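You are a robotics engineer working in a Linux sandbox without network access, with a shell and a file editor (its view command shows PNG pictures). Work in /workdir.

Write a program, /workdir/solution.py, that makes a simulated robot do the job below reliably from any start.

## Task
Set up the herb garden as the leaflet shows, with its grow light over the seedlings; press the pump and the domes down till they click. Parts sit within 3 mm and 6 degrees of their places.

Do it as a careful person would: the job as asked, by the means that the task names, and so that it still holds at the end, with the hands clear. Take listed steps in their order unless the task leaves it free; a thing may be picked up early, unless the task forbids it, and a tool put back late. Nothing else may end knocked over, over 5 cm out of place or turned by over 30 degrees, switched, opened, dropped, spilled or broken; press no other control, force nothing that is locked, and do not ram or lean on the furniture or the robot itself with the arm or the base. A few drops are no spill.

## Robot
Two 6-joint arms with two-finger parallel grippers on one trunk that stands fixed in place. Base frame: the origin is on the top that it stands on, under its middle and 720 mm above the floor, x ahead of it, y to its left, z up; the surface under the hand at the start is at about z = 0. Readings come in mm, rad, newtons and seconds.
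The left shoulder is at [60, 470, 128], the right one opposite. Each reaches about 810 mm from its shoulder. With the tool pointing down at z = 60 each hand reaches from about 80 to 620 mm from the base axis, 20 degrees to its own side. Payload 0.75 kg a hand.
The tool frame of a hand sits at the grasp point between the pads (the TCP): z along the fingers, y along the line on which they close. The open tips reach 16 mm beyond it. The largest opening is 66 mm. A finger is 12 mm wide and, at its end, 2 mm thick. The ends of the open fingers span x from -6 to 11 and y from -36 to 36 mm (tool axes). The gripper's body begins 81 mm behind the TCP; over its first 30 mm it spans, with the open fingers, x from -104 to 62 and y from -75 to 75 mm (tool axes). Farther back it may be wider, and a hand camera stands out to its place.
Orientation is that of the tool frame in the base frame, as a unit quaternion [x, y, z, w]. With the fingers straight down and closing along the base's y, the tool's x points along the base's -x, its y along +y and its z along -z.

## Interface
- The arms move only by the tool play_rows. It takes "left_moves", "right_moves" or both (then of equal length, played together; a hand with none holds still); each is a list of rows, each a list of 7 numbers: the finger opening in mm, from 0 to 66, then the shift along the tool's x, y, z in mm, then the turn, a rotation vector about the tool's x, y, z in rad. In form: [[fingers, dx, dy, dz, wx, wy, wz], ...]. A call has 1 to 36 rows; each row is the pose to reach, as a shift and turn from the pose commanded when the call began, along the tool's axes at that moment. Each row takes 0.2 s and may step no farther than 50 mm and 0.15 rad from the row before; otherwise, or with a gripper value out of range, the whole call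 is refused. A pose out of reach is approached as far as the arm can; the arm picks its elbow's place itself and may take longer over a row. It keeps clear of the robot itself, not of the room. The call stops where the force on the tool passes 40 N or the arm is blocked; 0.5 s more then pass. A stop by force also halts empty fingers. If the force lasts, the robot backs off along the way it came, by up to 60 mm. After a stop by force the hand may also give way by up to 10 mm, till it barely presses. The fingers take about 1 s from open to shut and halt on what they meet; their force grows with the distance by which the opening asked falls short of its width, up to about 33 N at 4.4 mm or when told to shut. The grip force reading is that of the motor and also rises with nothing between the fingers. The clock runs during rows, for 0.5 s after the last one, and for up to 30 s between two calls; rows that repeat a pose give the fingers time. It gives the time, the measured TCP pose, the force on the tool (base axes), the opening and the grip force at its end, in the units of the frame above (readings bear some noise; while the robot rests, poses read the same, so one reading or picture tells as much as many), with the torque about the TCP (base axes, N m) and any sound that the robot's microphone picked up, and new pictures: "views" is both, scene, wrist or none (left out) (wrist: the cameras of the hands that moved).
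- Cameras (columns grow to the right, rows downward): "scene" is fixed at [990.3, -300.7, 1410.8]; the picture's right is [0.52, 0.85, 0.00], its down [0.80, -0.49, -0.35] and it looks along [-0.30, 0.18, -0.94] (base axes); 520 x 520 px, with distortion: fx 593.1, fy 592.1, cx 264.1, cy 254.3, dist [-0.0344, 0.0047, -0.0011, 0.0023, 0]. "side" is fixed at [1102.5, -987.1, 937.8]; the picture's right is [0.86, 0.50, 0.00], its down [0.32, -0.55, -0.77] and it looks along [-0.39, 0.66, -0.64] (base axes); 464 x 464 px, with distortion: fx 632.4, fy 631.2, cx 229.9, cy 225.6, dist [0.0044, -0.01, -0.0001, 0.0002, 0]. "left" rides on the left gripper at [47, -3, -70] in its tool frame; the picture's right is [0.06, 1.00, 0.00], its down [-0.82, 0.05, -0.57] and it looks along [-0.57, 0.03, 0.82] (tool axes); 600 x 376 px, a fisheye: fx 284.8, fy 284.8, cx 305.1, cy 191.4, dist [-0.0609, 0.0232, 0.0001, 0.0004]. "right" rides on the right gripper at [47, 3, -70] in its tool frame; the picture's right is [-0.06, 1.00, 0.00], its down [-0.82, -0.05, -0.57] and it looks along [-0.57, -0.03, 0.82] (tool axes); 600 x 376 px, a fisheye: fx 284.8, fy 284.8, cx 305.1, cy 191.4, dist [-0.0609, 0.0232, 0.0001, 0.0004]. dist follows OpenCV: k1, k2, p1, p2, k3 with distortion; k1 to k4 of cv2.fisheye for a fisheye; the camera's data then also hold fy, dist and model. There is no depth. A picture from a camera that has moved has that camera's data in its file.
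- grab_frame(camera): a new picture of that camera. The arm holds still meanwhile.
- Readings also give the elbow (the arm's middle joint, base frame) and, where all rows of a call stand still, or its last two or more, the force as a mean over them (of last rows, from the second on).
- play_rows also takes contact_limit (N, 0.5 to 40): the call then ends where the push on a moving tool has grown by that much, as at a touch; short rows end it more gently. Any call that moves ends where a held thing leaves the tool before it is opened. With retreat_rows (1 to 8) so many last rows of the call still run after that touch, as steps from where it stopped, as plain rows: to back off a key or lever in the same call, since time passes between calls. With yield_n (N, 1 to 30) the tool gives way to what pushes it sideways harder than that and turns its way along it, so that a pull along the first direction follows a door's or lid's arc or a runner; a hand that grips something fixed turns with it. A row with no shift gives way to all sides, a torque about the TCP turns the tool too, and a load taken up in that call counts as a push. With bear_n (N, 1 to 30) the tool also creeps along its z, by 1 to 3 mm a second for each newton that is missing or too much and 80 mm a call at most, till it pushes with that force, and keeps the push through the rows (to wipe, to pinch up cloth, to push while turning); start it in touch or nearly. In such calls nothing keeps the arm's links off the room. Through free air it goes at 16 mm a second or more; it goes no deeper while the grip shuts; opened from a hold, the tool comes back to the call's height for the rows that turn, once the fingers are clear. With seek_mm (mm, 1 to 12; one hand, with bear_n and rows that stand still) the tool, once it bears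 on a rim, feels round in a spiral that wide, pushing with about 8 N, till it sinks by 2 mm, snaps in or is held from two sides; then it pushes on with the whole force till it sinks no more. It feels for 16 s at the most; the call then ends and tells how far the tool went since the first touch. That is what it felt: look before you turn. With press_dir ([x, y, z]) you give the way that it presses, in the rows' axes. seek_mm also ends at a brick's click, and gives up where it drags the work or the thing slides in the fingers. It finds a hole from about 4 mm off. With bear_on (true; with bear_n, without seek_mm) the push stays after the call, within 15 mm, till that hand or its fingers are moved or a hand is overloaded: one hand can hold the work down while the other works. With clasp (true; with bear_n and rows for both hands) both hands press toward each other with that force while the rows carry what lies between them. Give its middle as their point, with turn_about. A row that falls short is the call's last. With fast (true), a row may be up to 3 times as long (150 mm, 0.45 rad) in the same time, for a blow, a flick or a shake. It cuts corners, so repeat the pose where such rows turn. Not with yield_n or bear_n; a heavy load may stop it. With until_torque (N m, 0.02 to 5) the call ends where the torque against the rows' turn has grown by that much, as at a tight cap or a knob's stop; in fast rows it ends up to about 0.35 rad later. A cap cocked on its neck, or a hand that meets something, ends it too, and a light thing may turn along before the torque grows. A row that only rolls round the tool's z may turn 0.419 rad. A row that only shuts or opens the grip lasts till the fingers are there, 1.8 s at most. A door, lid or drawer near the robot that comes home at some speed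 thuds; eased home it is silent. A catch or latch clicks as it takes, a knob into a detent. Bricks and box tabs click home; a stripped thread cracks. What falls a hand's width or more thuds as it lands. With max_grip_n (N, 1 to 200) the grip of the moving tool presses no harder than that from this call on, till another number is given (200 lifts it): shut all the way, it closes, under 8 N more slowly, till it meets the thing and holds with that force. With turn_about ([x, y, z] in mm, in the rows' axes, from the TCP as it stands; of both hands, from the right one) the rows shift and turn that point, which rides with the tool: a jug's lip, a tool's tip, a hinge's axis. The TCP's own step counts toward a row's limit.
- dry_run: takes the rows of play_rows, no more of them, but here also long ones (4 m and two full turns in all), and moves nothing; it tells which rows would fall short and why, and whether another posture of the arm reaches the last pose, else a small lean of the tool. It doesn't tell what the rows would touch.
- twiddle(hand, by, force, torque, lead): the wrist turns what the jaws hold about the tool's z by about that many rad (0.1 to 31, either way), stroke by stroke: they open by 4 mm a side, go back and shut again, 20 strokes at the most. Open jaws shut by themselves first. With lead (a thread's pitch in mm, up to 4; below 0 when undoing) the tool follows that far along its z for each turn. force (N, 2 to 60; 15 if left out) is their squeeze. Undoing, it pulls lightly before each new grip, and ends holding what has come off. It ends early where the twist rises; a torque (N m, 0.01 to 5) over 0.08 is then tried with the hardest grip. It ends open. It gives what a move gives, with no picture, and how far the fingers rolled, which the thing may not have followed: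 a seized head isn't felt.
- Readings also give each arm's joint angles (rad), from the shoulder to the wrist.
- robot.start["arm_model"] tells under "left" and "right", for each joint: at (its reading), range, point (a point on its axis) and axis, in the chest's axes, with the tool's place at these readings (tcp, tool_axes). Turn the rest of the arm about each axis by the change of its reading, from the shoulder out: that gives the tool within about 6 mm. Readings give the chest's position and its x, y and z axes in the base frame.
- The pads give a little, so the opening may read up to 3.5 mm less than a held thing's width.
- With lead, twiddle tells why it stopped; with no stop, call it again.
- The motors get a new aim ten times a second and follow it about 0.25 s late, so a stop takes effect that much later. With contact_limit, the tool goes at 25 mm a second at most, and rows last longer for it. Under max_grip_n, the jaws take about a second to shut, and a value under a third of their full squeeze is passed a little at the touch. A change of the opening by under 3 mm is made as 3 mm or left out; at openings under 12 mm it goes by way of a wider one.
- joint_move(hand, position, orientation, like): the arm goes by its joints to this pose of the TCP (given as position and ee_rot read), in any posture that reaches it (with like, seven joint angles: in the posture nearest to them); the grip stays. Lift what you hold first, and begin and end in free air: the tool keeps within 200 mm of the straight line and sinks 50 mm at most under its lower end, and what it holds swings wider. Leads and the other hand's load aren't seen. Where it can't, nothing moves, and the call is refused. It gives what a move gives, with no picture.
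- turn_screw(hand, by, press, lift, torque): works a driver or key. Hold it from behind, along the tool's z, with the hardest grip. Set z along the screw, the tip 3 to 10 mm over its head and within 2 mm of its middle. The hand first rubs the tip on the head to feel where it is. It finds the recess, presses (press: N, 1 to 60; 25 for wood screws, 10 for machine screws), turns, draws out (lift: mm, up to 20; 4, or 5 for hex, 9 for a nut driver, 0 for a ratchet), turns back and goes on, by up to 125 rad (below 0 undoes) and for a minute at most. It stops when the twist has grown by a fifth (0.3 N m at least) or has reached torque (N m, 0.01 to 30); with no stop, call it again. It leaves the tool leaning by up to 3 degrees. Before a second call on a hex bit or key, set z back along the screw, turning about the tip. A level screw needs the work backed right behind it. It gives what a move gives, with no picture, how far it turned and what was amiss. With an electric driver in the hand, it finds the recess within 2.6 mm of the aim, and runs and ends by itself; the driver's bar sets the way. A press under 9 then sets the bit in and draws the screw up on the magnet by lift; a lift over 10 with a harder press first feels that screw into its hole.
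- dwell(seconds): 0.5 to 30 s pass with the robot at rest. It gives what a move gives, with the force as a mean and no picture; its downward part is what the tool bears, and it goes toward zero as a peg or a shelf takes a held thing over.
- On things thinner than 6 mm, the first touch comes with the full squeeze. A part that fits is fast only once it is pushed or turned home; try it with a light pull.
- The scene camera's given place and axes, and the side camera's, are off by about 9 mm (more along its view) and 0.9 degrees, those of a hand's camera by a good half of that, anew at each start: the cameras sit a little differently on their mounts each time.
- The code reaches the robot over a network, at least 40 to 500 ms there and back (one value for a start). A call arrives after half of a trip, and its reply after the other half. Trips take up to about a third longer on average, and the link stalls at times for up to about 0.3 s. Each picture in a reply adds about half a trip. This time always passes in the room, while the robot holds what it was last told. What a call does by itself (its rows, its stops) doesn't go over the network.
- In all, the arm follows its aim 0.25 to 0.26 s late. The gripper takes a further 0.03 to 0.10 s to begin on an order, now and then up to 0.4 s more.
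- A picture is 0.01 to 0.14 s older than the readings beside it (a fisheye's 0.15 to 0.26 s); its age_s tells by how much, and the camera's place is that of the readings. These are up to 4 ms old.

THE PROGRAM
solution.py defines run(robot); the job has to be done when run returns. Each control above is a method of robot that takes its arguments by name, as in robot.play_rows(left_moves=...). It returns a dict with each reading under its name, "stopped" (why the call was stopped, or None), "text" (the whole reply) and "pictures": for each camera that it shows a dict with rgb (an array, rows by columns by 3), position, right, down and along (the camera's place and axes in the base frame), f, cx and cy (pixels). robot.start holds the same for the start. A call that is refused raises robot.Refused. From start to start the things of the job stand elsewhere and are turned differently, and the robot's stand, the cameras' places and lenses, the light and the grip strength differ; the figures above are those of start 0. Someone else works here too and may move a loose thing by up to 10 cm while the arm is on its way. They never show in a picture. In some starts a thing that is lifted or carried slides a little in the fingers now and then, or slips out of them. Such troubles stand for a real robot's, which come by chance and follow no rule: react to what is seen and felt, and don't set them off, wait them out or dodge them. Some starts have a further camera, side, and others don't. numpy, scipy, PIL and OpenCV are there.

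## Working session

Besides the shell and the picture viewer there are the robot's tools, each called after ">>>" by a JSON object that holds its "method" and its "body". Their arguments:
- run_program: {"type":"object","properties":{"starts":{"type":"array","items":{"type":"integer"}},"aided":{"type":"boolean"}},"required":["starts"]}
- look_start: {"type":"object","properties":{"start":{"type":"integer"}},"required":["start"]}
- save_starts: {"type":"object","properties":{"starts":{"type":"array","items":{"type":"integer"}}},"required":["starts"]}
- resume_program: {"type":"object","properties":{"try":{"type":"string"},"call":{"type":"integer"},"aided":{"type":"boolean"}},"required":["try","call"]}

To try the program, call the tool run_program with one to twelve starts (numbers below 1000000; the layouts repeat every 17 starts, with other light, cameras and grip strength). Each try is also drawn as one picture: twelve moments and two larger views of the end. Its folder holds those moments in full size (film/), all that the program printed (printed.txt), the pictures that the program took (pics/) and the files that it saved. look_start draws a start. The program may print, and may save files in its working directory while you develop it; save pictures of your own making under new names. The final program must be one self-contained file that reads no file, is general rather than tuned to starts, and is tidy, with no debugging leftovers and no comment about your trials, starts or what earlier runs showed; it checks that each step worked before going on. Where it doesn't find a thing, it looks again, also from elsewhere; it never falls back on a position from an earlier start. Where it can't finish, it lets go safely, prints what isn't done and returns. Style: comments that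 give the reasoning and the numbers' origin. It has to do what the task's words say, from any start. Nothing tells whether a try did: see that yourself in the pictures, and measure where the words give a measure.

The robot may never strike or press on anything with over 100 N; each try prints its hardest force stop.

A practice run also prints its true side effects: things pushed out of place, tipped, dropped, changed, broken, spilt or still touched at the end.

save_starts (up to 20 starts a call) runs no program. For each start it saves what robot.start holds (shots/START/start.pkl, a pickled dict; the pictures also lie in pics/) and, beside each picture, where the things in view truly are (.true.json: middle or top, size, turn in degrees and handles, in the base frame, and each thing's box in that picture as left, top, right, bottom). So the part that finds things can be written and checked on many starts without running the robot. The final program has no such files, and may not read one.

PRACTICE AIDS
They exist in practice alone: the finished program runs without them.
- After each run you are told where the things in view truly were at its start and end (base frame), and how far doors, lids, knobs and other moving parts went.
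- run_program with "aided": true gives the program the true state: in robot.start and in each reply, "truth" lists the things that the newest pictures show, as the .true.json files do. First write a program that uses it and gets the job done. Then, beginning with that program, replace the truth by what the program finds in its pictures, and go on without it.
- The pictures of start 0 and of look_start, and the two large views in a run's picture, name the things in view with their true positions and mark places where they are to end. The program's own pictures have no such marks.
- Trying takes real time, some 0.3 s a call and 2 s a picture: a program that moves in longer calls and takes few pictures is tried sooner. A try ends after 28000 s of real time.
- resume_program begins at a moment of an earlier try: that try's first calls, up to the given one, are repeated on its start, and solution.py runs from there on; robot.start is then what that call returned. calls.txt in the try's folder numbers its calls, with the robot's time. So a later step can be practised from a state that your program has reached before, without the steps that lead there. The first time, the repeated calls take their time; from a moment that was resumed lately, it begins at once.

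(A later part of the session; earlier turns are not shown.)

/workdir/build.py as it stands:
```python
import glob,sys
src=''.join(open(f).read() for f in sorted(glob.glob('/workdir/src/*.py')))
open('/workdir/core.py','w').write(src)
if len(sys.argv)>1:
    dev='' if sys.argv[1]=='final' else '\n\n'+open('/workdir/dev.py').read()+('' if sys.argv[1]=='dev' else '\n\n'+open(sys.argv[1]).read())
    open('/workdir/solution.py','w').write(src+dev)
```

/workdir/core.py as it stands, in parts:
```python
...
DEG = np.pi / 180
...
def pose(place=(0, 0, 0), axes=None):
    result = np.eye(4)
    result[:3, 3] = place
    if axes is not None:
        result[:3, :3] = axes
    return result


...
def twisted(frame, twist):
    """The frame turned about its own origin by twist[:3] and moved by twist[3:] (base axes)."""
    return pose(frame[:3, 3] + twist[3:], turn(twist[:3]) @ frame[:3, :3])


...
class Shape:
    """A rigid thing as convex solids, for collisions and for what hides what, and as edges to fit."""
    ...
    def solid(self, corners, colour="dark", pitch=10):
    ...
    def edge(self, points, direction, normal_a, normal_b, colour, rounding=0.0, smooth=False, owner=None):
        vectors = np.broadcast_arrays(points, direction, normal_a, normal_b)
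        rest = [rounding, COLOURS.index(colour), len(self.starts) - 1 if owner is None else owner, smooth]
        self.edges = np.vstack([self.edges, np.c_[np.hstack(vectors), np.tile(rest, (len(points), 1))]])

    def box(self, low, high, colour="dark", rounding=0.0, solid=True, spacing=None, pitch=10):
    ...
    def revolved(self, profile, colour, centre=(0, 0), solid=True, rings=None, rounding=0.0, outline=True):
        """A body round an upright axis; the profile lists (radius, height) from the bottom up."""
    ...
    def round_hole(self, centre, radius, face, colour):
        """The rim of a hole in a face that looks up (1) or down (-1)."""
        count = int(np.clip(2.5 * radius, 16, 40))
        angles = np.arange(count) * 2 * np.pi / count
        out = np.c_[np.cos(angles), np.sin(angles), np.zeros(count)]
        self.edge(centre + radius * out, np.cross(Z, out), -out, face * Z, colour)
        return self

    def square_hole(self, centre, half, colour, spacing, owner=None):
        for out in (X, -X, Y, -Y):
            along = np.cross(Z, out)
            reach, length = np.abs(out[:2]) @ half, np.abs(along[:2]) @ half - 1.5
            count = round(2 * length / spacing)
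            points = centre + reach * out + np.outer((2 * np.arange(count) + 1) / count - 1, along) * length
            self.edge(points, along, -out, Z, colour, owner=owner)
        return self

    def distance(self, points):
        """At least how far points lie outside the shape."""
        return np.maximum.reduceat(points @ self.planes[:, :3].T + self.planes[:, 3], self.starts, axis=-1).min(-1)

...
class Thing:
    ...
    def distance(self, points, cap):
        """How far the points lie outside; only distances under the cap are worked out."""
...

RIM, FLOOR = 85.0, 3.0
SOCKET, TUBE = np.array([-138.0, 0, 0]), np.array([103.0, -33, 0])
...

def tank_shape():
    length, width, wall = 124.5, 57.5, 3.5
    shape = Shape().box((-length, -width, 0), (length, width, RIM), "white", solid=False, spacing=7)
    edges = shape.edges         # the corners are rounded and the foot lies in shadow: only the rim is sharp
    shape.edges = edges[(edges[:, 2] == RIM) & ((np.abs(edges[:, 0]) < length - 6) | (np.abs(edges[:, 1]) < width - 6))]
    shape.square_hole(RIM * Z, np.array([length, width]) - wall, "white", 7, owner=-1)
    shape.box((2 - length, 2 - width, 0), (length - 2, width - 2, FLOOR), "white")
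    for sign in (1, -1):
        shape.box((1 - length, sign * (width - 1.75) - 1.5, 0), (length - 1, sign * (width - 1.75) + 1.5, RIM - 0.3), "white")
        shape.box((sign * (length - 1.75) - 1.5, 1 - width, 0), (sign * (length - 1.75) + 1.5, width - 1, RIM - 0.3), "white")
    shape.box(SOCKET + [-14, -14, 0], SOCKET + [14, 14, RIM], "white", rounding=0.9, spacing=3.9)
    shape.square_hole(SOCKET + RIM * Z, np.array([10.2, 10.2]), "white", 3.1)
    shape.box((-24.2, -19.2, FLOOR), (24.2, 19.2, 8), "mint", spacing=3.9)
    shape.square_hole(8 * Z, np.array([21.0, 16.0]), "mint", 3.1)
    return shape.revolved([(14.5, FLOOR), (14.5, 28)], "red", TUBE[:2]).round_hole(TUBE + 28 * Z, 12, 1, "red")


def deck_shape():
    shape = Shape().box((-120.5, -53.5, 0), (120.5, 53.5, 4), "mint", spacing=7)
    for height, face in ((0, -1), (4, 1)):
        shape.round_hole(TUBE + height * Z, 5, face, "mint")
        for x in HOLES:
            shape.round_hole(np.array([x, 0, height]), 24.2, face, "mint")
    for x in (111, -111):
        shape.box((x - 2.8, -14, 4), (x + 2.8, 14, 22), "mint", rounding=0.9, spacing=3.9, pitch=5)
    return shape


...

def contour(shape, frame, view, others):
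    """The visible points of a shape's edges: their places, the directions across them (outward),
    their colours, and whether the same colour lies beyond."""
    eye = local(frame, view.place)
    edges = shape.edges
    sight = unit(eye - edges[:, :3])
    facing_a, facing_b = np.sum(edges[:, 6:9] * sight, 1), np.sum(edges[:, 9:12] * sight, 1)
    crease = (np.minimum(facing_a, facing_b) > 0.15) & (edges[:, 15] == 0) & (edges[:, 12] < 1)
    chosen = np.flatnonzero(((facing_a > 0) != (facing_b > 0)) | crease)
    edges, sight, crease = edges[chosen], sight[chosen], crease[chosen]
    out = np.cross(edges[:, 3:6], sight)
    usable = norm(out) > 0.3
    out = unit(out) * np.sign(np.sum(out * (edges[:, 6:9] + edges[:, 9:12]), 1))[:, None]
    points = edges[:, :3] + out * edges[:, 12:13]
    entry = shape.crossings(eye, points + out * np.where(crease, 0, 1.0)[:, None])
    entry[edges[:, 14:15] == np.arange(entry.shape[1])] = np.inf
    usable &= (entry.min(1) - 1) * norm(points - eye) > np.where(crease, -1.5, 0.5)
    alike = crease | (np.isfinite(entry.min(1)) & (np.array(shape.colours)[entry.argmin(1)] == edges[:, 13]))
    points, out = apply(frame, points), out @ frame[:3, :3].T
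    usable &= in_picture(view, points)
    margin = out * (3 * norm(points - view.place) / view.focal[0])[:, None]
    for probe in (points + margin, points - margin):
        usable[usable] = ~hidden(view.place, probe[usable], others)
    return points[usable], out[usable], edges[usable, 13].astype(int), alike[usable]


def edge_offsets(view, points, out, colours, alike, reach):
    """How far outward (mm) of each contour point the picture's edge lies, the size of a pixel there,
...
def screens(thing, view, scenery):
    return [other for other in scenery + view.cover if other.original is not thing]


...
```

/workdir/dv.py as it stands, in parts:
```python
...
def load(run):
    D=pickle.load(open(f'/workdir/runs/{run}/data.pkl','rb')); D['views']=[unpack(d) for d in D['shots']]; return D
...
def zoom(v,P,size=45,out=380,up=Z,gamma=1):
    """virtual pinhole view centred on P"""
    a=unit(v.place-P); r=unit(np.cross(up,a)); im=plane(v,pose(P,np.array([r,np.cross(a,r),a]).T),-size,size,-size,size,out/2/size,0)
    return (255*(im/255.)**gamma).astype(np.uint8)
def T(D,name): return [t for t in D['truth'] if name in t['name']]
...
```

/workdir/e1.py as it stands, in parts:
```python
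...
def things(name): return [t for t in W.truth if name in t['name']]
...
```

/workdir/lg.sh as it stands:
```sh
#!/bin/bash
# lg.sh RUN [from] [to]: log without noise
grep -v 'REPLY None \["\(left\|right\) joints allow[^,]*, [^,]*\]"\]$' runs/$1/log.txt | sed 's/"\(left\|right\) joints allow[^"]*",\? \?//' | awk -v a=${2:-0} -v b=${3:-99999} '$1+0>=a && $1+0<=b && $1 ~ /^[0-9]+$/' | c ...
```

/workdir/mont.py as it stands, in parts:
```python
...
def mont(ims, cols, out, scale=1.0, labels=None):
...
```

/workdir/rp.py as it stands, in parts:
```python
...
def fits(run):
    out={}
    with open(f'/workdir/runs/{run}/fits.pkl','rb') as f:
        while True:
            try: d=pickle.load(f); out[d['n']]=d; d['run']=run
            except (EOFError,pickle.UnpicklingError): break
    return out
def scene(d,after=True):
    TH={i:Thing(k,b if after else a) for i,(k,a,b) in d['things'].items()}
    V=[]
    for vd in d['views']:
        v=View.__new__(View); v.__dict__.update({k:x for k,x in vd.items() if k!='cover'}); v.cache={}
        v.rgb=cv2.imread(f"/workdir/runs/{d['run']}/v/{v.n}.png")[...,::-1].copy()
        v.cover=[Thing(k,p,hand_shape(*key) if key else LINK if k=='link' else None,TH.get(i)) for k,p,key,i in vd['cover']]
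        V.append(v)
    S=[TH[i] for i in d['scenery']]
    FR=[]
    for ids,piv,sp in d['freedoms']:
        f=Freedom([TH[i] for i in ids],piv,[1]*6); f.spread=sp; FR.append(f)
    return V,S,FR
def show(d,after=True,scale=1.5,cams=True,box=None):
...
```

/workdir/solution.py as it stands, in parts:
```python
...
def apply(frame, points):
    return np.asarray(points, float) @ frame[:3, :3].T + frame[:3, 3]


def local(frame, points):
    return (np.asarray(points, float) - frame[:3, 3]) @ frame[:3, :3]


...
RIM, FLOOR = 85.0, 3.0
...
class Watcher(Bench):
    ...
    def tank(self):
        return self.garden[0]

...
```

```bash
cd /workdir; cat > /tmp/a.py <<'E'
from rp import *
for run in ('010_start5','010_start0','010_start2','010_start9'):
    F=fits(run); last={}
    print(run)
    for n,d in F.items():
        for t in d['truth']:
            if any(k in t['name'] for k in ('tank','pump','float')):
                key=t['name']; val=(t['centre'],t['yaw'],t['tilt'],t['foot_top_z'])
                if last.get(key)!=val and (t['centre'][2]<70): print(' ',n,d['calls'],key[-5:],*val); last[key]=val
import json
for t in json.load(open('shots/0/pics/000_scene.true.json')) if os.path.exists('shots/0/pics/000_scene.true.json') else []: print(t if not isinstance(t,dict) else (t['name'],t['size']))
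E
./py /tmp/a.py | cut -c1-110 | head -90
```

```text
010_start5
  1 77  tank [479.0, 87.0, 43.0] 80.0 0 [0.0, 85.0]
  1 77 float [592.0, -191.0, 61.0] 89.0 0 [8.0, 113.0]
  1 77  pump [612.0, -265.0, 24.0] -30.0 0 [8.0, 39.0]
  5 104 float [344.0, 58.0, 53.0] 165.0 0 [0.0, 105.0]
  15 161 float [533.0, 195.0, 59.0] -161.0 0 [6.0, 111.0]
  19 180  pump [612.0, -265.0, 43.0] -30.0 0 [27.0, 59.0]
  20 183  pump [343.0, 59.0, 48.0] 114.0 2 [32.0, 64.0]
  21 198  pump [344.0, 61.0, 16.0] 114.0 0 [0.0, 31.0]
  23 207  pump [344.0, 62.0, 39.0] 114.0 0 [24.0, 55.0]
  26 213  pump [482.0, 102.0, 45.0] 80.0 0 [29.0, 60.0]
  27 221  pump [482.0, 101.0, 42.0] 80.0 0 [26.0, 58.0]
  28 223  pump [482.0, 101.0, 32.0] 80.0 0 [16.0, 48.0]
  29 229  pump [481.0, 100.0, 28.0] 80.0 0 [12.0, 44.0]
  30 237  pump [482.0, 100.0, 28.0] 79.0 2 [12.0, 44.0]
  31 248  pump [481.0, 99.0, 26.0] 79.0 5 [9.0, 43.0]
  32 251  pump [345.0, 57.0, 34.0] 113.0 3 [17.0, 50.0]
  33 262  pump [344.0, 59.0, 16.0] 113.0 0 [0.0, 31.0]
  36 277  pump [344.0, 60.0, 38.0] 113.0 0 [22.0, 54.0]
  39 283  pump [482.0, 101.0, 44.0] 80.0 1 [28.0, 60.0]
  40 291  pump [481.0, 101.0, 38.0] 79.0 0 [23.0, 54.0]
  41 300  pump [482.0, 100.0, 31.0] 80.0 0 [15.0, 46.0]
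  42 315  tank [479.0, 87.0, 47.0] 80.0 0 [4.0, 90.0]
  42 315 float [533.0, 195.0, 63.0] -161.0 0 [11.0, 116.0]
  42 315  pump [481.0, 101.0, 26.0] 79.0 0 [11.0, 42.0]
010_start0
  1 77  tank [465.0, -40.0, 43.0] 94.0 0 [0.0, 85.0]
  1 77 float [570.0, -290.0, 61.0] 90.0 0 [8.0, 113.0]
  1 77  pump [576.0, -405.0, 24.0] 178.0 0 [8.0, 39.0]
  8 110 float [571.0, -290.0, 61.0] -104.0 0 [8.0, 113.0]
  15 146 float [570.0, -291.0, 61.0] 61.0 0 [8.0, 113.0]
  22 179 float [570.0, -291.0, 61.0] -136.0 0 [8.0, 113.0]
  29 211 float [570.0, -291.0, 61.0] -140.0 0 [8.0, 113.0]
  36 243 float [569.0, -291.0, 61.0] 18.0 0 [8.0, 113.0]
  43 275 float [568.0, -291.0, 61.0] -176.0 0 [8.0, 113.0]
  50 308 float [569.0, -289.0, 61.0] 19.0 0 [8.0, 113.0]
  57 344 float [571.0, -291.0, 61.0] -176.0 0 [8.0, 113.0]
  64 377 float [571.0, -290.0, 61.0] 18.0 0 [8.0, 113.0]
010_start2
  1 76  tank [501.0, -32.0, 43.0] 86.0 0 [0.0, 85.0]
  1 76 float [614.0, -308.0, 61.0] 82.0 0 [8.0, 113.0]
  1 76  pump [523.0, -202.0, 20.0] -7.0 21 [0.0, 40.0]
  8 110 float [619.0, -318.0, 61.0] -66.0 0 [8.0, 113.0]
  15 146 float [625.0, -331.0, 61.0] 144.0 0 [8.0, 113.0]
  15 146  pump [523.0, -202.0, 20.0] -7.0 20 [0.0, 40.0]
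  22 176 float [632.0, -342.0, 61.0] 145.0 0 [8.0, 113.0]
  29 211 float [578.0, -329.0, -712.0] -100.0 94 [-729.0, -696.0]
010_start9
  1 76  tank [462.0, -26.0, 43.0] 86.0 0 [0.0, 85.0]
  1 76 float [561.0, -299.0, 61.0] 86.0 0 [8.0, 113.0]
  1 76  pump [550.0, -475.0, 24.0] -21.0 0 [8.0, 39.0]
  8 110 float [557.0, -285.0, 61.0] 85.0 0 [8.0, 113.0]
  17 160 float [565.0, -296.0, 61.0] -80.0 0 [8.0, 113.0]
  26 207 float [565.0, -280.0, 61.0] -86.0 0 [8.0, 113.0]
  33 240 float [571.0, -292.0, 61.0] 110.0 0 [8.0, 113.0]
  40 274 float [575.0, -303.0, 61.0] 111.0 0 [8.0, 113.0]
  47 311 float [573.0, -289.0, 61.0] 111.0 0 [8.0, 113.0]
  55 347 float [574.0, -289.0, 61.0] 110.0 0 [8.0, 113.0]
time_s
things
```

```bash
cd /workdir; W=170 ./lg.sh 010_start2 72 215 | grep -v "search\|=watch" | head -90
```

```text
  72  183 ######## step 1 float cpu 13
  72  183 bring float[ 618.1 -309.4   59.3] [103. -33.   3.]
  72  183  =plan [R [[ -0.   -4.8 102.9] 7.20] None 3.60]
  72  183  measure_garden R
  72  183   inspect R tank[504.5 -33.6  43.9]
  76  204    fit#1 [74, 76] tank 0.74[0.8 0.8] d[ 0.7 -0.4 -0.4] r[ 0.   0.  -0.1]
  76  204  grip R float[ 618.1 -309.4   59.3] [ -0.   -4.8 102.9] 7.20
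  77  207   inspect R float[ 618.1 -309.4   59.3]
  81  217    fit#2 [79, 81] float 0.87[0.8 1. ] d[-0.  -0.2  0.8] r[-0.1  0.1  0.4]
  83  224   fit#3 [79, 81, 83] float 0.88[0.8 1.  0.9] d[-0.  -0.2 -0.3] r[0.1 0.2 0.4]
  91  238  =grip opening 6.8 lean 53
  93  240  fit#4 [93] float 0.84[1.] d[-1.  -2.1  0.8] r[-2.5  1.1 -0.1]
  93  240  insert R [103. -33.   3.]
  95  245   fit#5 [95] float 0.82[0.9] d[-1.7 -1.9 -0. ] r[-2.1  1.9 -0.1]
  96  245    fit#6 [96] tank 0.00[1.] d[0. 0. 0.] r[0. 0. 0.] | float 0.81[0.9] d[-0.8 -1.   0. ] r[-1.1  0.8 -0. ]
  96  245    !! sight Trouble('the tank has moved')
  96  245   !! insert Trouble('the tank has moved')
  96  245  !! bring Trouble('the tank has moved')
  96  245 recover float[542.2  78.2 169.4] the tank has moved
  96  245  set_down R [[ 617.9 -309.7    7.8]]
  98  253   fit#7 [98] float 0.88[1.] d[-0.2  0.3 -0.1] r[ 0.2  0.3 -0. ]
 104  263   =lower False [ 0.1  1.3 14.2] F[-14.4, -10.7, 1.0]
 106  267 bring float[ 618.3 -308.6   60.1] [103. -33.   3.]
 106  267  =plan [R [[  2.4   4.2 102.9] 7.20] None 3.60]
 106  267  measure_garden R
 106  267   inspect R tank[505.2 -34.   43.5]
 110  276    fit#8 [108, 110] tank 0.79[0.8 0.8] d[-0.1  0.1 -0.1] r[-0.1  0.  -0. ]
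 110  276  grip R float[ 618.3 -308.6   60.1] [  2.4   4.2 102.9] 7.20
 111  278   inspect R float[ 618.3 -308.6   60.1]
 115  288    fit#9 [113, 115] float 0.90[1.  0.9] d[  4.9 -10.9   0.7] r[-0.   0.   0.4]
 118  298   fit#10 [113, 115, 118] float 0.90[1.  0.9 0.9] d[ 0.1 -0.5  0.1] r[0.1 0.  0.3]
 127  313  =grip opening 6.9 lean 53
 129  315  fit#11 [129] float 0.83[0.9] d[-1.1 -2.   0.1] r[-2.1  1.1 -0.1]
 129  315  insert R [103. -33.   3.]
 131  321   fit#12 [131] float 0.84[1.] d[-1.9 -1.4 -0.2] r[-1.4  1.8 -0. ]
 132  321    fit#13 [132] tank 0.00[1.] d[0. 0. 0.] r[0. 0. 0.] | float 0.85[1.] d[-1.2 -0.9  0. ] r[-0.9  1.1 -0. ]
 132  321    !! sight Trouble('the tank has moved')
 132  321   !! insert Trouble('the tank has moved')
 132  321  !! bring Trouble('the tank has moved')
 132  321 recover float[541.6  76.4 168.5] the tank has moved
 132  321  set_down R [[ 623.4 -320.     8.9]]
 134  328   fit#14 [134] float 0.85[1.] d[-0.5  0.9  0. ] r[0.7 0.4 0. ]
 140  338   =lower False [ 0.9 -0.1 13.5] F[-13.2, -8.8, -2.1]
 142  342 bring float[ 624.6 -320.1   60.4] [103. -33.   3.]
 142  342  =plan [R [[  2.4   4.2 102.9] 7.20] None 3.62]
 142  342  measure_garden R
 142  342   inspect R tank[505.  -33.9  43.4]
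 146  351    fit#15 [144, 146] tank 0.77[0.8 0.8] d[-0.3 -0.2 -0. ] r[-0. -0.  0.]
 146  351  grip R float[ 624.6 -320.1   60.4] [  2.4   4.2 102.9] 7.20
 147  353   inspect R float[ 624.6 -320.1   60.4]
 151  363    fit#16 [149, 151] float 0.90[0.9 0.9] d[  4.7 -11.5  -1.7] r[-0.2 -0.1  0.2]
 153  370   fit#17 [149, 151, 153] float 0.90[0.9 0.9 0.9] d[ 0.1 -0.4  0.7] r[-0.   0.1 -0.1]
 158  379  =grip opening 6.8 lean 52
 160  381  fit#18 [160] float 0.86[1.] d[-0.8  3.2  1.2] r[ 3.5  1.1 -0.2]
 160  381  insert R [103. -33.   3.]
 162  388   fit#19 [162] float 0.86[1.] d[-1.8 -1.8  0.1] r[-1.7  1.9 -0.1]
 163  388    fit#20 [163] tank 0.00[1.] d[0. 0. 0.] r[0. 0. 0.] | float 0.87[1.] d[-0.8 -1.1 -0. ] r[-1.   0.7 -0. ]
 163  388    !! sight Trouble('the tank has moved')
 163  388   !! insert Trouble('the tank has moved')
 163  388  !! bring Trouble('the tank has moved')
 163  388 recover float[544.9  73.3 165.9] the tank has moved
 163  388  set_down R [[ 629.4 -332.1    7.5]]
 165  396   fit#21 [165] float 0.86[1.] d[ 0.1 -0.3 -0. ] r[-0.5 -0.2  0. ]
 170  405   =lower False [ 1.3  1.  14.9] F[-3.5, -2.4, 2.4]
 172  409 bring float[ 630.9 -331.4   60.4] [103. -33.   3.]
 172  409  =plan [R [[ -4.7  -1.2 102.9] 7.20] None 3.61]
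 172  409  measure_garden R
 172  409   inspect R tank[504.8 -34.2  43.3]
 176  417    fit#22 [174, 176] tank 0.78[0.8 0.8] d[ 0.3  0.4 -0.4] r[-0.1  0.   0. ]
 176  417  grip R float[ 630.9 -331.4   60.4] [ -4.7  -1.2 102.9] 7.20
 177  419   inspect R float[ 630.9 -331.4   60.4]
 181  430    fit#23 [179, 181] float 0.92[1.  0.9] d[  5.1 -11.6  -0.2] r[-0.3 -0.1  0.5]
 184  441   fit#24 [179, 181, 184] float 0.92[1.  0.9 0.9] d[-0.1 -0.4 -0.1] r[-0.1 -0.1  0.5]
 192  455  =grip opening 6.9 lean 52
 194  457  fit#25 [194] float 0.84[1.] d[-1.8 -1.3  0.3] r[-1.3  2.1 -0.1]
 194  457  insert R [103. -33.   3.]
 196  462   fit#26 [196] float 0.84[1.] d[-1.8 -2.3 -0.3] r[-2.4  1.9 -0.1]
 197  462    fit#27 [197] tank 0.00[1.] d[0. 0. 0.] r[0. 0. 0.] | float 0.85[1.] d[-1.1 -1.4 -0.1] r[-1.4  1.  -0.1]
 197  462    !! sight Trouble('the tank has moved')
 197  462   !! insert Trouble('the tank has moved')
 197  462  !! bring Trouble('the tank has moved')
 197  462 recover float[541.1  78.6 171.1] the tank has moved
 197  462  set_down R [[ 636.1 -343.5    8.1]]
 199  470   fit#28 [199] float 0.87[1.] d[-0.2  0.2 -0. ] r[ 0.   0.2 -0. ]
 205  480   =lower False [ 1.8  0.6 14.2] F[7.6, 5.5, 3.4]
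 207  484     REPLY None ['heard: thud']
 207  484 bring float[ 638.2 -343.    60.3] [103. -33.   3.]
 207  484  =plan [R [[  4.2  -2.4 102.9] 7.20] None 3.63]
 207  484  measure_garden R
 207  484   inspect R tank[505.1 -33.8  43. ]
```

```bash
cd /workdir; cat > /tmp/a.py <<'E'
from rp import *
F=fits('010_start2')
ims=[]
ims+=show(F[3],scale=2,box=(160,20,460,330))[2:]
ims+=show(F[4],False,scale=2,box=(160,20,460,330))
ims+=show(F[7],scale=2,box=(160,20,460,330))
mont(ims,3,'/tmp/a.png')
E
./py /tmp/a.py
```

```text
(no output)
```

View /tmp/a.png

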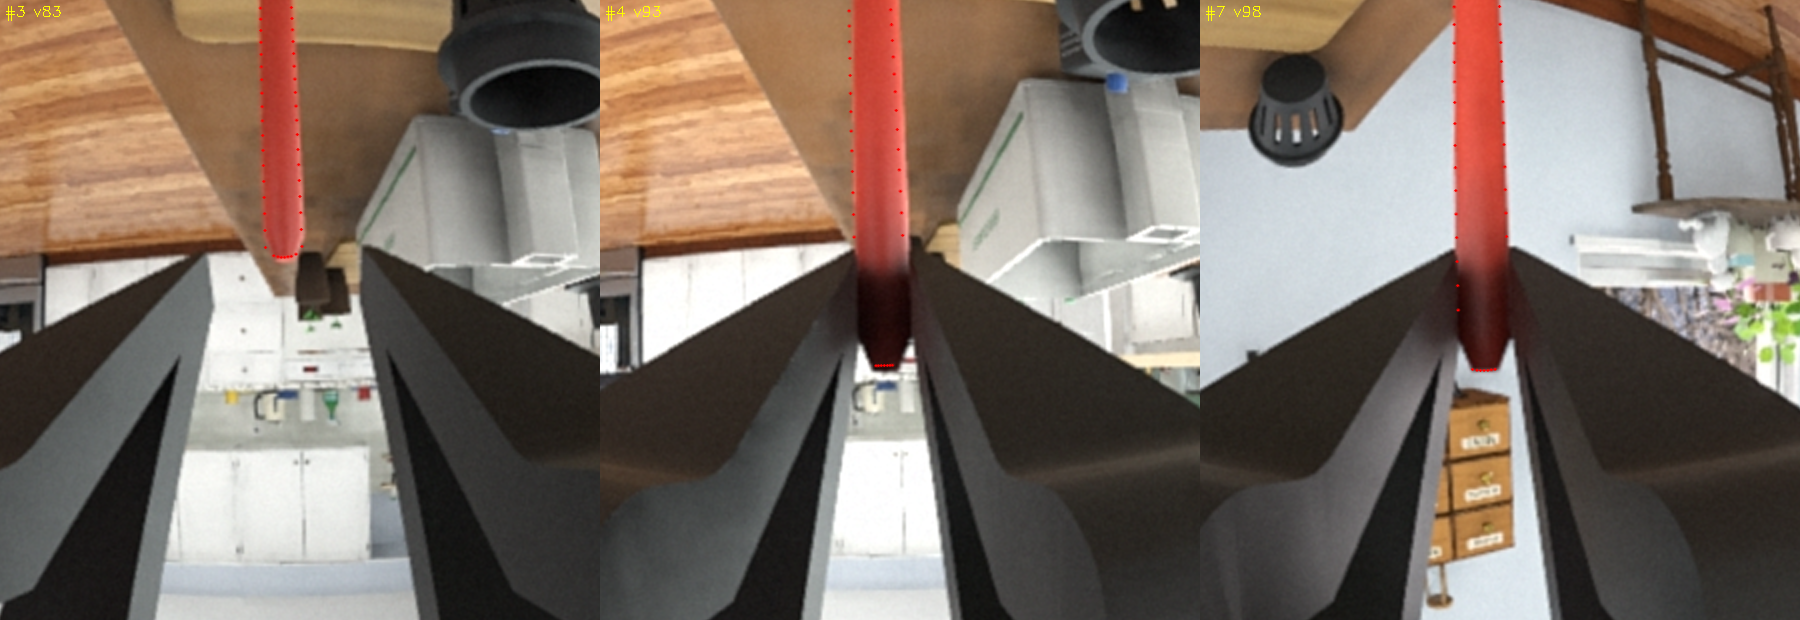

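```bash
cd /workdir; for r in 010_start0 010_start2 010_start5 010_start9; do echo $r $(ls runs/$r/v | wc -l) $(stat -c %y runs/$r/solution.py | cut -c12-19) $(ls -t runs/$r/v/* | tail -1 | xargs stat -c %y | cut -c12-19) $(ls -t runs/$r/v/* | head -1 | xargs stat -c %y | cut -c12-19) $(tail -1 runs/$r/log.txt); done; du -sh runs; df -h /workdir | tail -1
cat > /tmp/a.py <<'E'
from rp import *
ims=[]
for run,ns in (('010_start5',(5,16,33)),('010_start9',(1,)),('010_start0',(1,))):
    F=fits(run)
    for n in ns:
        V,S,FR=scene(F[n]); tank=FR[0].things[0]
        for v,c in zip(V,F[n]['cams']):
            v.pose=c; e=local(tank.pose,v.place)
            im=zoom(v,apply(tank.pose,[0,0,10]),40,300,gamma=.8); cv2.putText(im,'%s %d %s'%(run[-1],v.n,e.round()),(2,12),0,.4,(0,255,255)); ims.append(im)
mont(ims,6,'/tmp/a.png')
E
./py /tmp/a.py
```

```text
010_start0 124 05:35:14 05:35:21 05:46:53 407 798 cpu 27.563721813
010_start2 114 05:35:16 05:35:24 05:45:23 304 732 cpu 24.626263508
010_start5 86 05:35:15 05:35:23 05:44:31 317 620 cpu 24.132341441
010_start9 121 05:35:15 05:35:23 05:45:57 380 733 cpu 26.361774053
880M	runs
/dev/vda        252G  2.5G   79G   4% /
```

View /tmp/a.png

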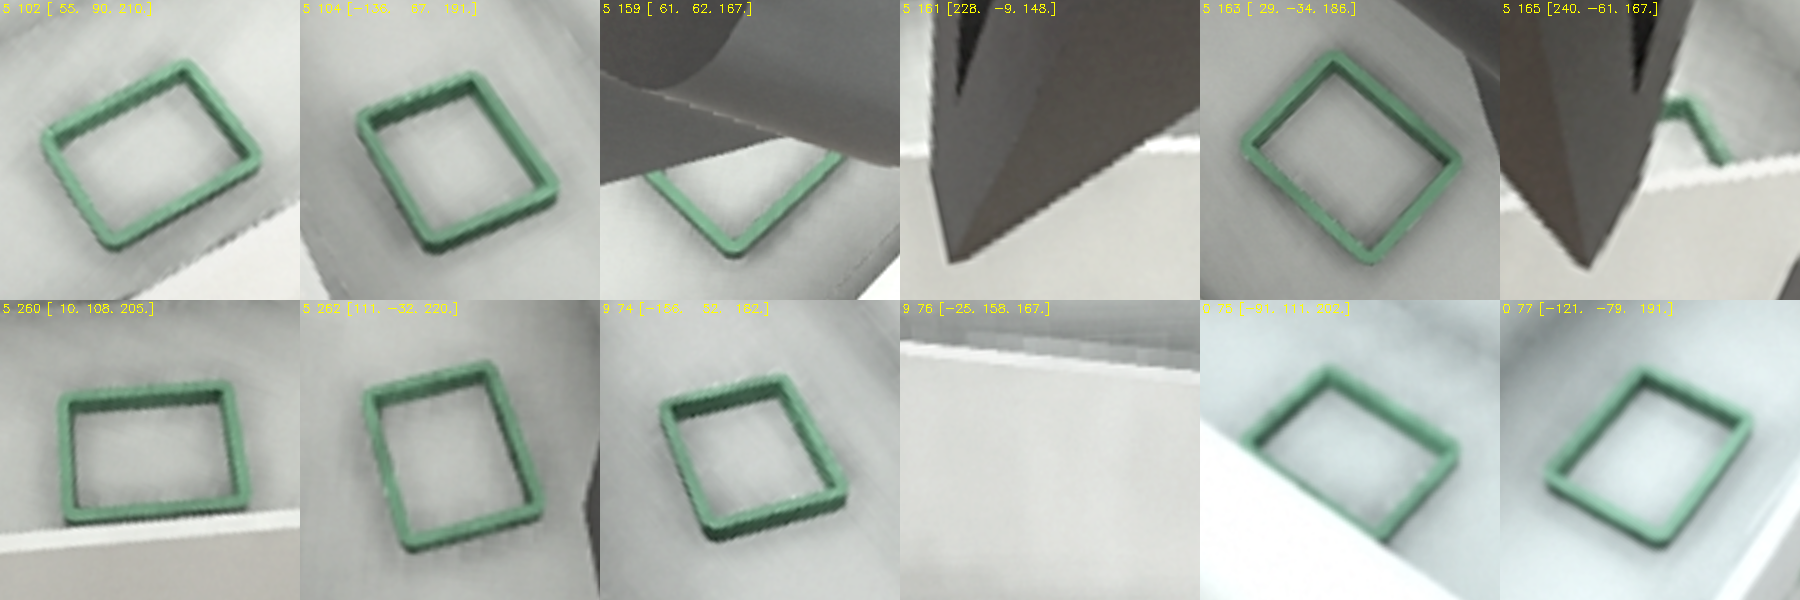

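```bash
cd /workdir; python3 - <<'E'
s=open('src/50_shapes.py').read()
a=s.index('    def square_hole'); b=s.index('    def distance(self, points):')
s=s[:a]+'''    def walls(self, centre, inner, outer, height, colour, spacing, foot=False):
        """Four walls round a hole, given by their half widths. The rounded corners give no edges, and the
        foot does only where another colour begins."""
        for out in (X, -X, Y, -Y):
            along = np.cross(Z, out)
            near, far, length = np.abs(out[:2]) @ inner, np.abs(out[:2]) @ outer, np.abs(along[:2]) @ inner
            self.solid(np.array([centre + a * out + b * along + c * Z for a in (near, far) for c in (0, height)
                                 for b in (-length - far + near, length + far - near)]), colour)
            count = int(2 * length / spacing)
            row = centre + np.outer((2 * np.arange(count) + 1) / count - 1, along) * (length - 0.4 * spacing)
            for (reach, side), (level, face) in itertools.product(((near, -out), (far, out)), ((height, Z), (0, -Z))[:1 + foot]):
                self.edge(row + reach * out + level * Z, along, side, face, colour)
        return self

'''+s[b:]
open('src/50_shapes.py','w').write(s)
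s=open('src/55_parts.py').read()
a=s.index('def tank_shape'); b=s.index('def deck_shape')
s=s[:a]+'''def tank_shape():
    shape = Shape().box((-122, -55, 0), (122, 55, FLOOR), "white")
    shape.walls(0 * Z, (121, 54), (124.5, 57.5), RIM, "white", 7)
    shape.walls(SOCKET, (10.2, 10.2), (14, 14), RIM, "white", 3.5)
    shape.box(SOCKET + [-14, -14, 0], SOCKET + [14, 14, RIM - 8], "white", rounding=0.9, spacing=5.1)
    shape.walls(FLOOR * Z, (21, 16), (24, 19), 6, "mint", 3.5, foot=True)
    return shape.revolved([(14.5, FLOOR), (14.5, 28)], "red", TUBE[:2]).round_hole(TUBE + 28 * Z, 12, 1, "red")


'''+s[b:]
s=s.replace("RIM, FLOOR = 85.0, 3.0","RIM, FLOOR = 85.0, 6.0")
open('src/55_parts.py','w').write(s)
E
python3 build.py
cat > geo.py <<'E'
"""fit a shape's dimensions to recorded views"""
from rp import *
import core, inspect as _i
_src=_i.getsource(core.contour).replace('def contour','def contour_i').replace('alike[usable]\n','alike[usable], chosen[usable]\n'); exec(_src)
def dims(make,P,groups,free=None,reaches=(2.5,2,1.5,1.2,1,1),fat=True,sd=1.5,slack=0.4):
    """groups: (thing, views, scenery). P dict of start values"""
    names=free or list(P); P=dict(P); P0=dict(P); k=len(names)+1; f=0.
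    for reach in reaches:
        sh=make(P); D=[]
        for n in names:
            e=make({**P,n:P[n]+.01}).edges
            if e.shape!=sh.edges.shape: e=make({**P,n:P[n]-.01}).edges; D.append((sh.edges[:,:3]-e[:,:3])/.01)
            else: D.append((e[:,:3]-sh.edges[:,:3])/.01)
        H=np.diag([sd**-2]*(k-1)+[1/.5**2 if fat else 1e9]); g=np.r_[[(P0[n]-P[n])/sd**2 for n in names],-f/.25]; back=[]; R=[]
        for t,V,S in groups:
            m=6+6*len(V); Hh=np.zeros((k+m,k+m)); gg=np.zeros(k+m); piv=pose(t.centre)
            for i,v in enumerate(V):
                p,o,c,al,idx=contour_i(sh,t.pose,v,screens(t,v,S))
                if len(p)<3: continue
                off,px,cl=edge_offsets(v,p,o,c,al,reach); off=off-f*px*~al
                J=np.zeros((len(p),k+m)); ol=o@t.pose[:3,:3]
                for j in range(k-1): J[:,j]=(D[j][idx]*ol).sum(1)
                J[:,k-1]=px*~al
                J[:,k:k+6]=np.c_[np.cross(p-t.centre,o),o]; J[:,k+6+6*i:k+12+6*i]=-np.c_[np.cross(p-v.place,o),o]
                w=cl/3/(px**2+.05)/(1+(off/np.maximum(.35*reach,.6*px))**2); Hh+=J.T@(J*w[:,None]); gg+=J.T@(w*off); R+=list(np.abs(off/px)[cl>.2])
            Hh[k:,k:]+=np.diag(np.r_[[(1*DEG)**-2]*3,[.25]*3,np.tile([(slack*.003)**-2]*3+[slack**-2]*3,len(V))])
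            A=np.linalg.solve(Hh[k:,k:],np.c_[Hh[k:,:k],gg[k:]]); H+=Hh[:k,:k]-Hh[:k,k:]@A[:,:k]; g+=gg[:k]-Hh[:k,k:]@A[:,k]; back.append(A)
        x=np.linalg.solve(H,g)
        for j,n in enumerate(names): P[n]+=x[j]
        f+=x[-1]
        for (t,V,S),A in zip(groups,back):
            y=A[:,k]-A[:,:k]@x; t.pose=twisted(pose(t.centre),y[:6])@pose(-t.centre)@t.pose
            for i,v in enumerate(V): v.pose=twisted(v.pose,y[6+6*i:12+6*i])
    s=np.sqrt(np.diag(np.linalg.inv(H)))
    print(' '.join('%s=%.2f(%.2f)'%(n,P[n],e) for n,e in zip(names,s)),'fat %.2f px; median resid %.2f px, n=%d'%(f,np.median(R),len(R)))
    for t,_,_ in groups: t.shape=make(P)
    return P
def groups_of(kind,runs,least=2,skip=lambda d,t:False):
    G=[]
    for run in runs:
        seen=set()
        for n,d in sorted(fits(run).items(),key=lambda nd:-len(nd[1]['views'])):
            ns={v['n'] for v in d['views']}
            if len(ns)<least or ns&seen or not any(d['things'][i][0]==kind for ids,_,_ in d['freedoms'] for i in ids): continue
            V,S,FR=scene(d)
            for v,c in zip(V,d['cams']): v.pose=c
            for t in {t for f in FR for t in f.things if t.kind==kind}:
                if not skip(d,t): G.append((t,V,S)); seen|=ns
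    return G
E
cat > /tmp/a.py <<'E'
from geo import *
def make(P):
    g=lambda *n:np.array([P[x] for x in n]); so=np.array([P['sx'],0,0]); tu=np.array([P['tx'],P['ty'],0])
    s=Shape().box((-122,-55,0),(122,55,6),'white',pitch=100)
    s.walls(0*Z,g('il','iw'),g('ol','ow'),RIM,'white',7)
    s.walls(so,g('si','si'),g('so','so'),P['sh'],'white',3.5)
    s.box(so+[-P['so'],-P['so'],0],so+[P['so'],P['so'],77],'white',rounding=.9,spacing=5.1,pitch=100)
    s.walls(g('px','py','fl'),g('pil','piw'),g('pol','pow'),P['pt']-P['fl'],'mint',3.5,foot=True)
    return s.revolved([(P['tr'],P['tf']),(P['tr'],P['th'])],'red',tu[:2]).round_hole(tu+P['th']*Z,P['ti'],1,'red')
P=dict(il=121,iw=54,ol=124.5,ow=57.5,sx=-138,si=10.2,so=14,sh=85,px=0,py=0,fl=6,pt=12,pil=21,piw=16,pol=24,pow=19,tx=103,ty=-33,tr=14.5,tf=6,th=28,ti=12)
for runs in (['010_start0'],['010_start2'],['010_start5','010_start9']):
    G=groups_of('tank',runs); print(len(G),end=' '); dims(make,P,G)
E
time ./py /tmp/a.py
```

```text
10 il=121.29(0.33) iw=53.98(0.14) ol=124.85(0.30) ow=57.51(0.16) sx=-138.33(0.44) si=10.16(0.29) so=13.96(0.25) sh=85.14(0.42) px=-0.11(0.25) py=0.13(0.19) fl=6.00(1.50) pt=11.50(0.31) pil=21.60(0.21) piw=16.62(0.19) pol=23.76(0.23) pow=19.03(0.21) tx=102.95(0.43) ty=-33.08(0.36) tr=13.69(0.28) tf=6.00(1.50) th=26.88(0.49) ti=11.51(0.36) fat 0.45 px; median resid 0.25 px, n=3351
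5 il=121.32(0.44) iw=53.93(0.19) ol=124.90(0.35) ow=57.48(0.20) sx=-138.54(0.43) si=10.19(0.36) so=14.11(0.25) sh=85.10(0.49) px=0.18(0.37) py=0.07(0.24) fl=6.00(1.50) pt=11.32(0.42) pil=21.42(0.28) piw=16.36(0.27) pol=24.26(0.29) pow=19.25(0.28) tx=102.78(0.50) ty=-32.77(0.44) tr=12.83(0.35) tf=6.00(1.50) th=27.89(0.51) ti=11.75(0.40) fat 0.23 px; median resid 0.28 px, n=2012
13 il=121.42(0.25) iw=54.10(0.11) ol=124.69(0.22) ow=57.44(0.13) sx=-138.48(0.31) si=10.37(0.20) so=13.86(0.21) sh=85.22(0.35) px=-0.01(0.17) py=0.08(0.14) fl=6.00(1.50) pt=12.09(0.22) pil=21.29(0.16) piw=16.37(0.14) pol=24.34(0.16) pow=19.39(0.14) tx=102.72(0.25) ty=-32.82(0.22) tr=14.15(0.16) tf=6.00(1.50) th=27.83(0.30) ti=11.77(0.20) fat 0.13 px; median resid 0.21 px, n=4873
real	0m17.811s
user	0m17.839s
sys	0m0.115s
```

```bash
cd /workdir; sed -i "s/s=Shape().box((-122,-55,0),(122,55,6)/s=Shape().box((-122,-55,0),(122,55,2)/; s/^for runs in .*/for runs in (['010_start0','010_start2'],['010_start5','010_start9']):/" /tmp/a.py; cat >> /tmp/a.py <<'E'
def mf(P):
    return Shape().revolved([(P['r'],0),(P['r'],P['h'])],'white',rounding=1.5).revolved([(P['sr'],P['h']),(P['sr'],105)],'red',rounding=2.5)
for runs in (['010_start0','010_start2'],['010_start5','010_start9']):
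    G=groups_of('float',runs,3); print(len(G),end=' '); dims(mf,dict(r=10.5,h=17,sr=3.6),G)
def mp(P):
    return Shape().box((-P['l'],-P['w'],0),(P['l'],P['w'],P['h']),'dark',rounding=2.5,spacing=2.9,pitch=50).revolved([(P['r'],P['h']),(P['r'],P['t'])],'blue',(P['x'],0))
G=groups_of('pump',['010_start5'],3); print(len(G),end=' '); dims(mp,dict(l=20,w=15,h=23.3,r=4.2,t=31,x=0),G)
E
./py /tmp/a.py
```

```text
15 il=121.46(0.26) iw=53.94(0.11) ol=124.73(0.22) ow=57.32(0.12) sx=-138.58(0.31) si=10.19(0.23) so=13.88(0.18) sh=85.15(0.32) px=0.17(0.18) py=-0.06(0.13) fl=6.13(0.32) pt=11.12(0.23) pil=21.60(0.15) piw=16.39(0.14) pol=23.93(0.15) pow=19.02(0.15) tx=102.77(0.30) ty=-32.74(0.24) tr=12.55(0.22) tf=5.83(0.45) th=27.96(0.34) ti=11.86(0.25) fat 0.68 px; median resid 0.26 px, n=6636
13 il=121.47(0.25) iw=54.10(0.11) ol=124.63(0.21) ow=57.36(0.12) sx=-138.50(0.31) si=10.37(0.20) so=13.82(0.21) sh=85.23(0.34) px=0.03(0.16) py=0.05(0.13) fl=5.98(0.30) pt=12.03(0.22) pil=21.15(0.14) piw=16.16(0.13) pol=24.18(0.14) pow=19.28(0.13) tx=102.72(0.23) ty=-32.84(0.20) tr=14.02(0.15) tf=6.49(0.40) th=27.81(0.30) ti=11.82(0.19) fat 0.28 px; median resid 0.22 px, n=5987
15 r=10.79(0.15) h=17.35(0.22) sr=3.91(0.10) fat -0.20 px; median resid 0.27 px, n=3103
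13 r=10.76(0.17) h=17.19(0.26) sr=3.98(0.12) fat -0.25 px; median resid 0.26 px, n=2678
3 l=19.78(0.20) w=14.93(0.19) h=23.29(0.54) r=4.10(0.17) t=30.91(0.52) x=-0.05(0.24) fat -0.05 px; median resid 0.21 px, n=603
```

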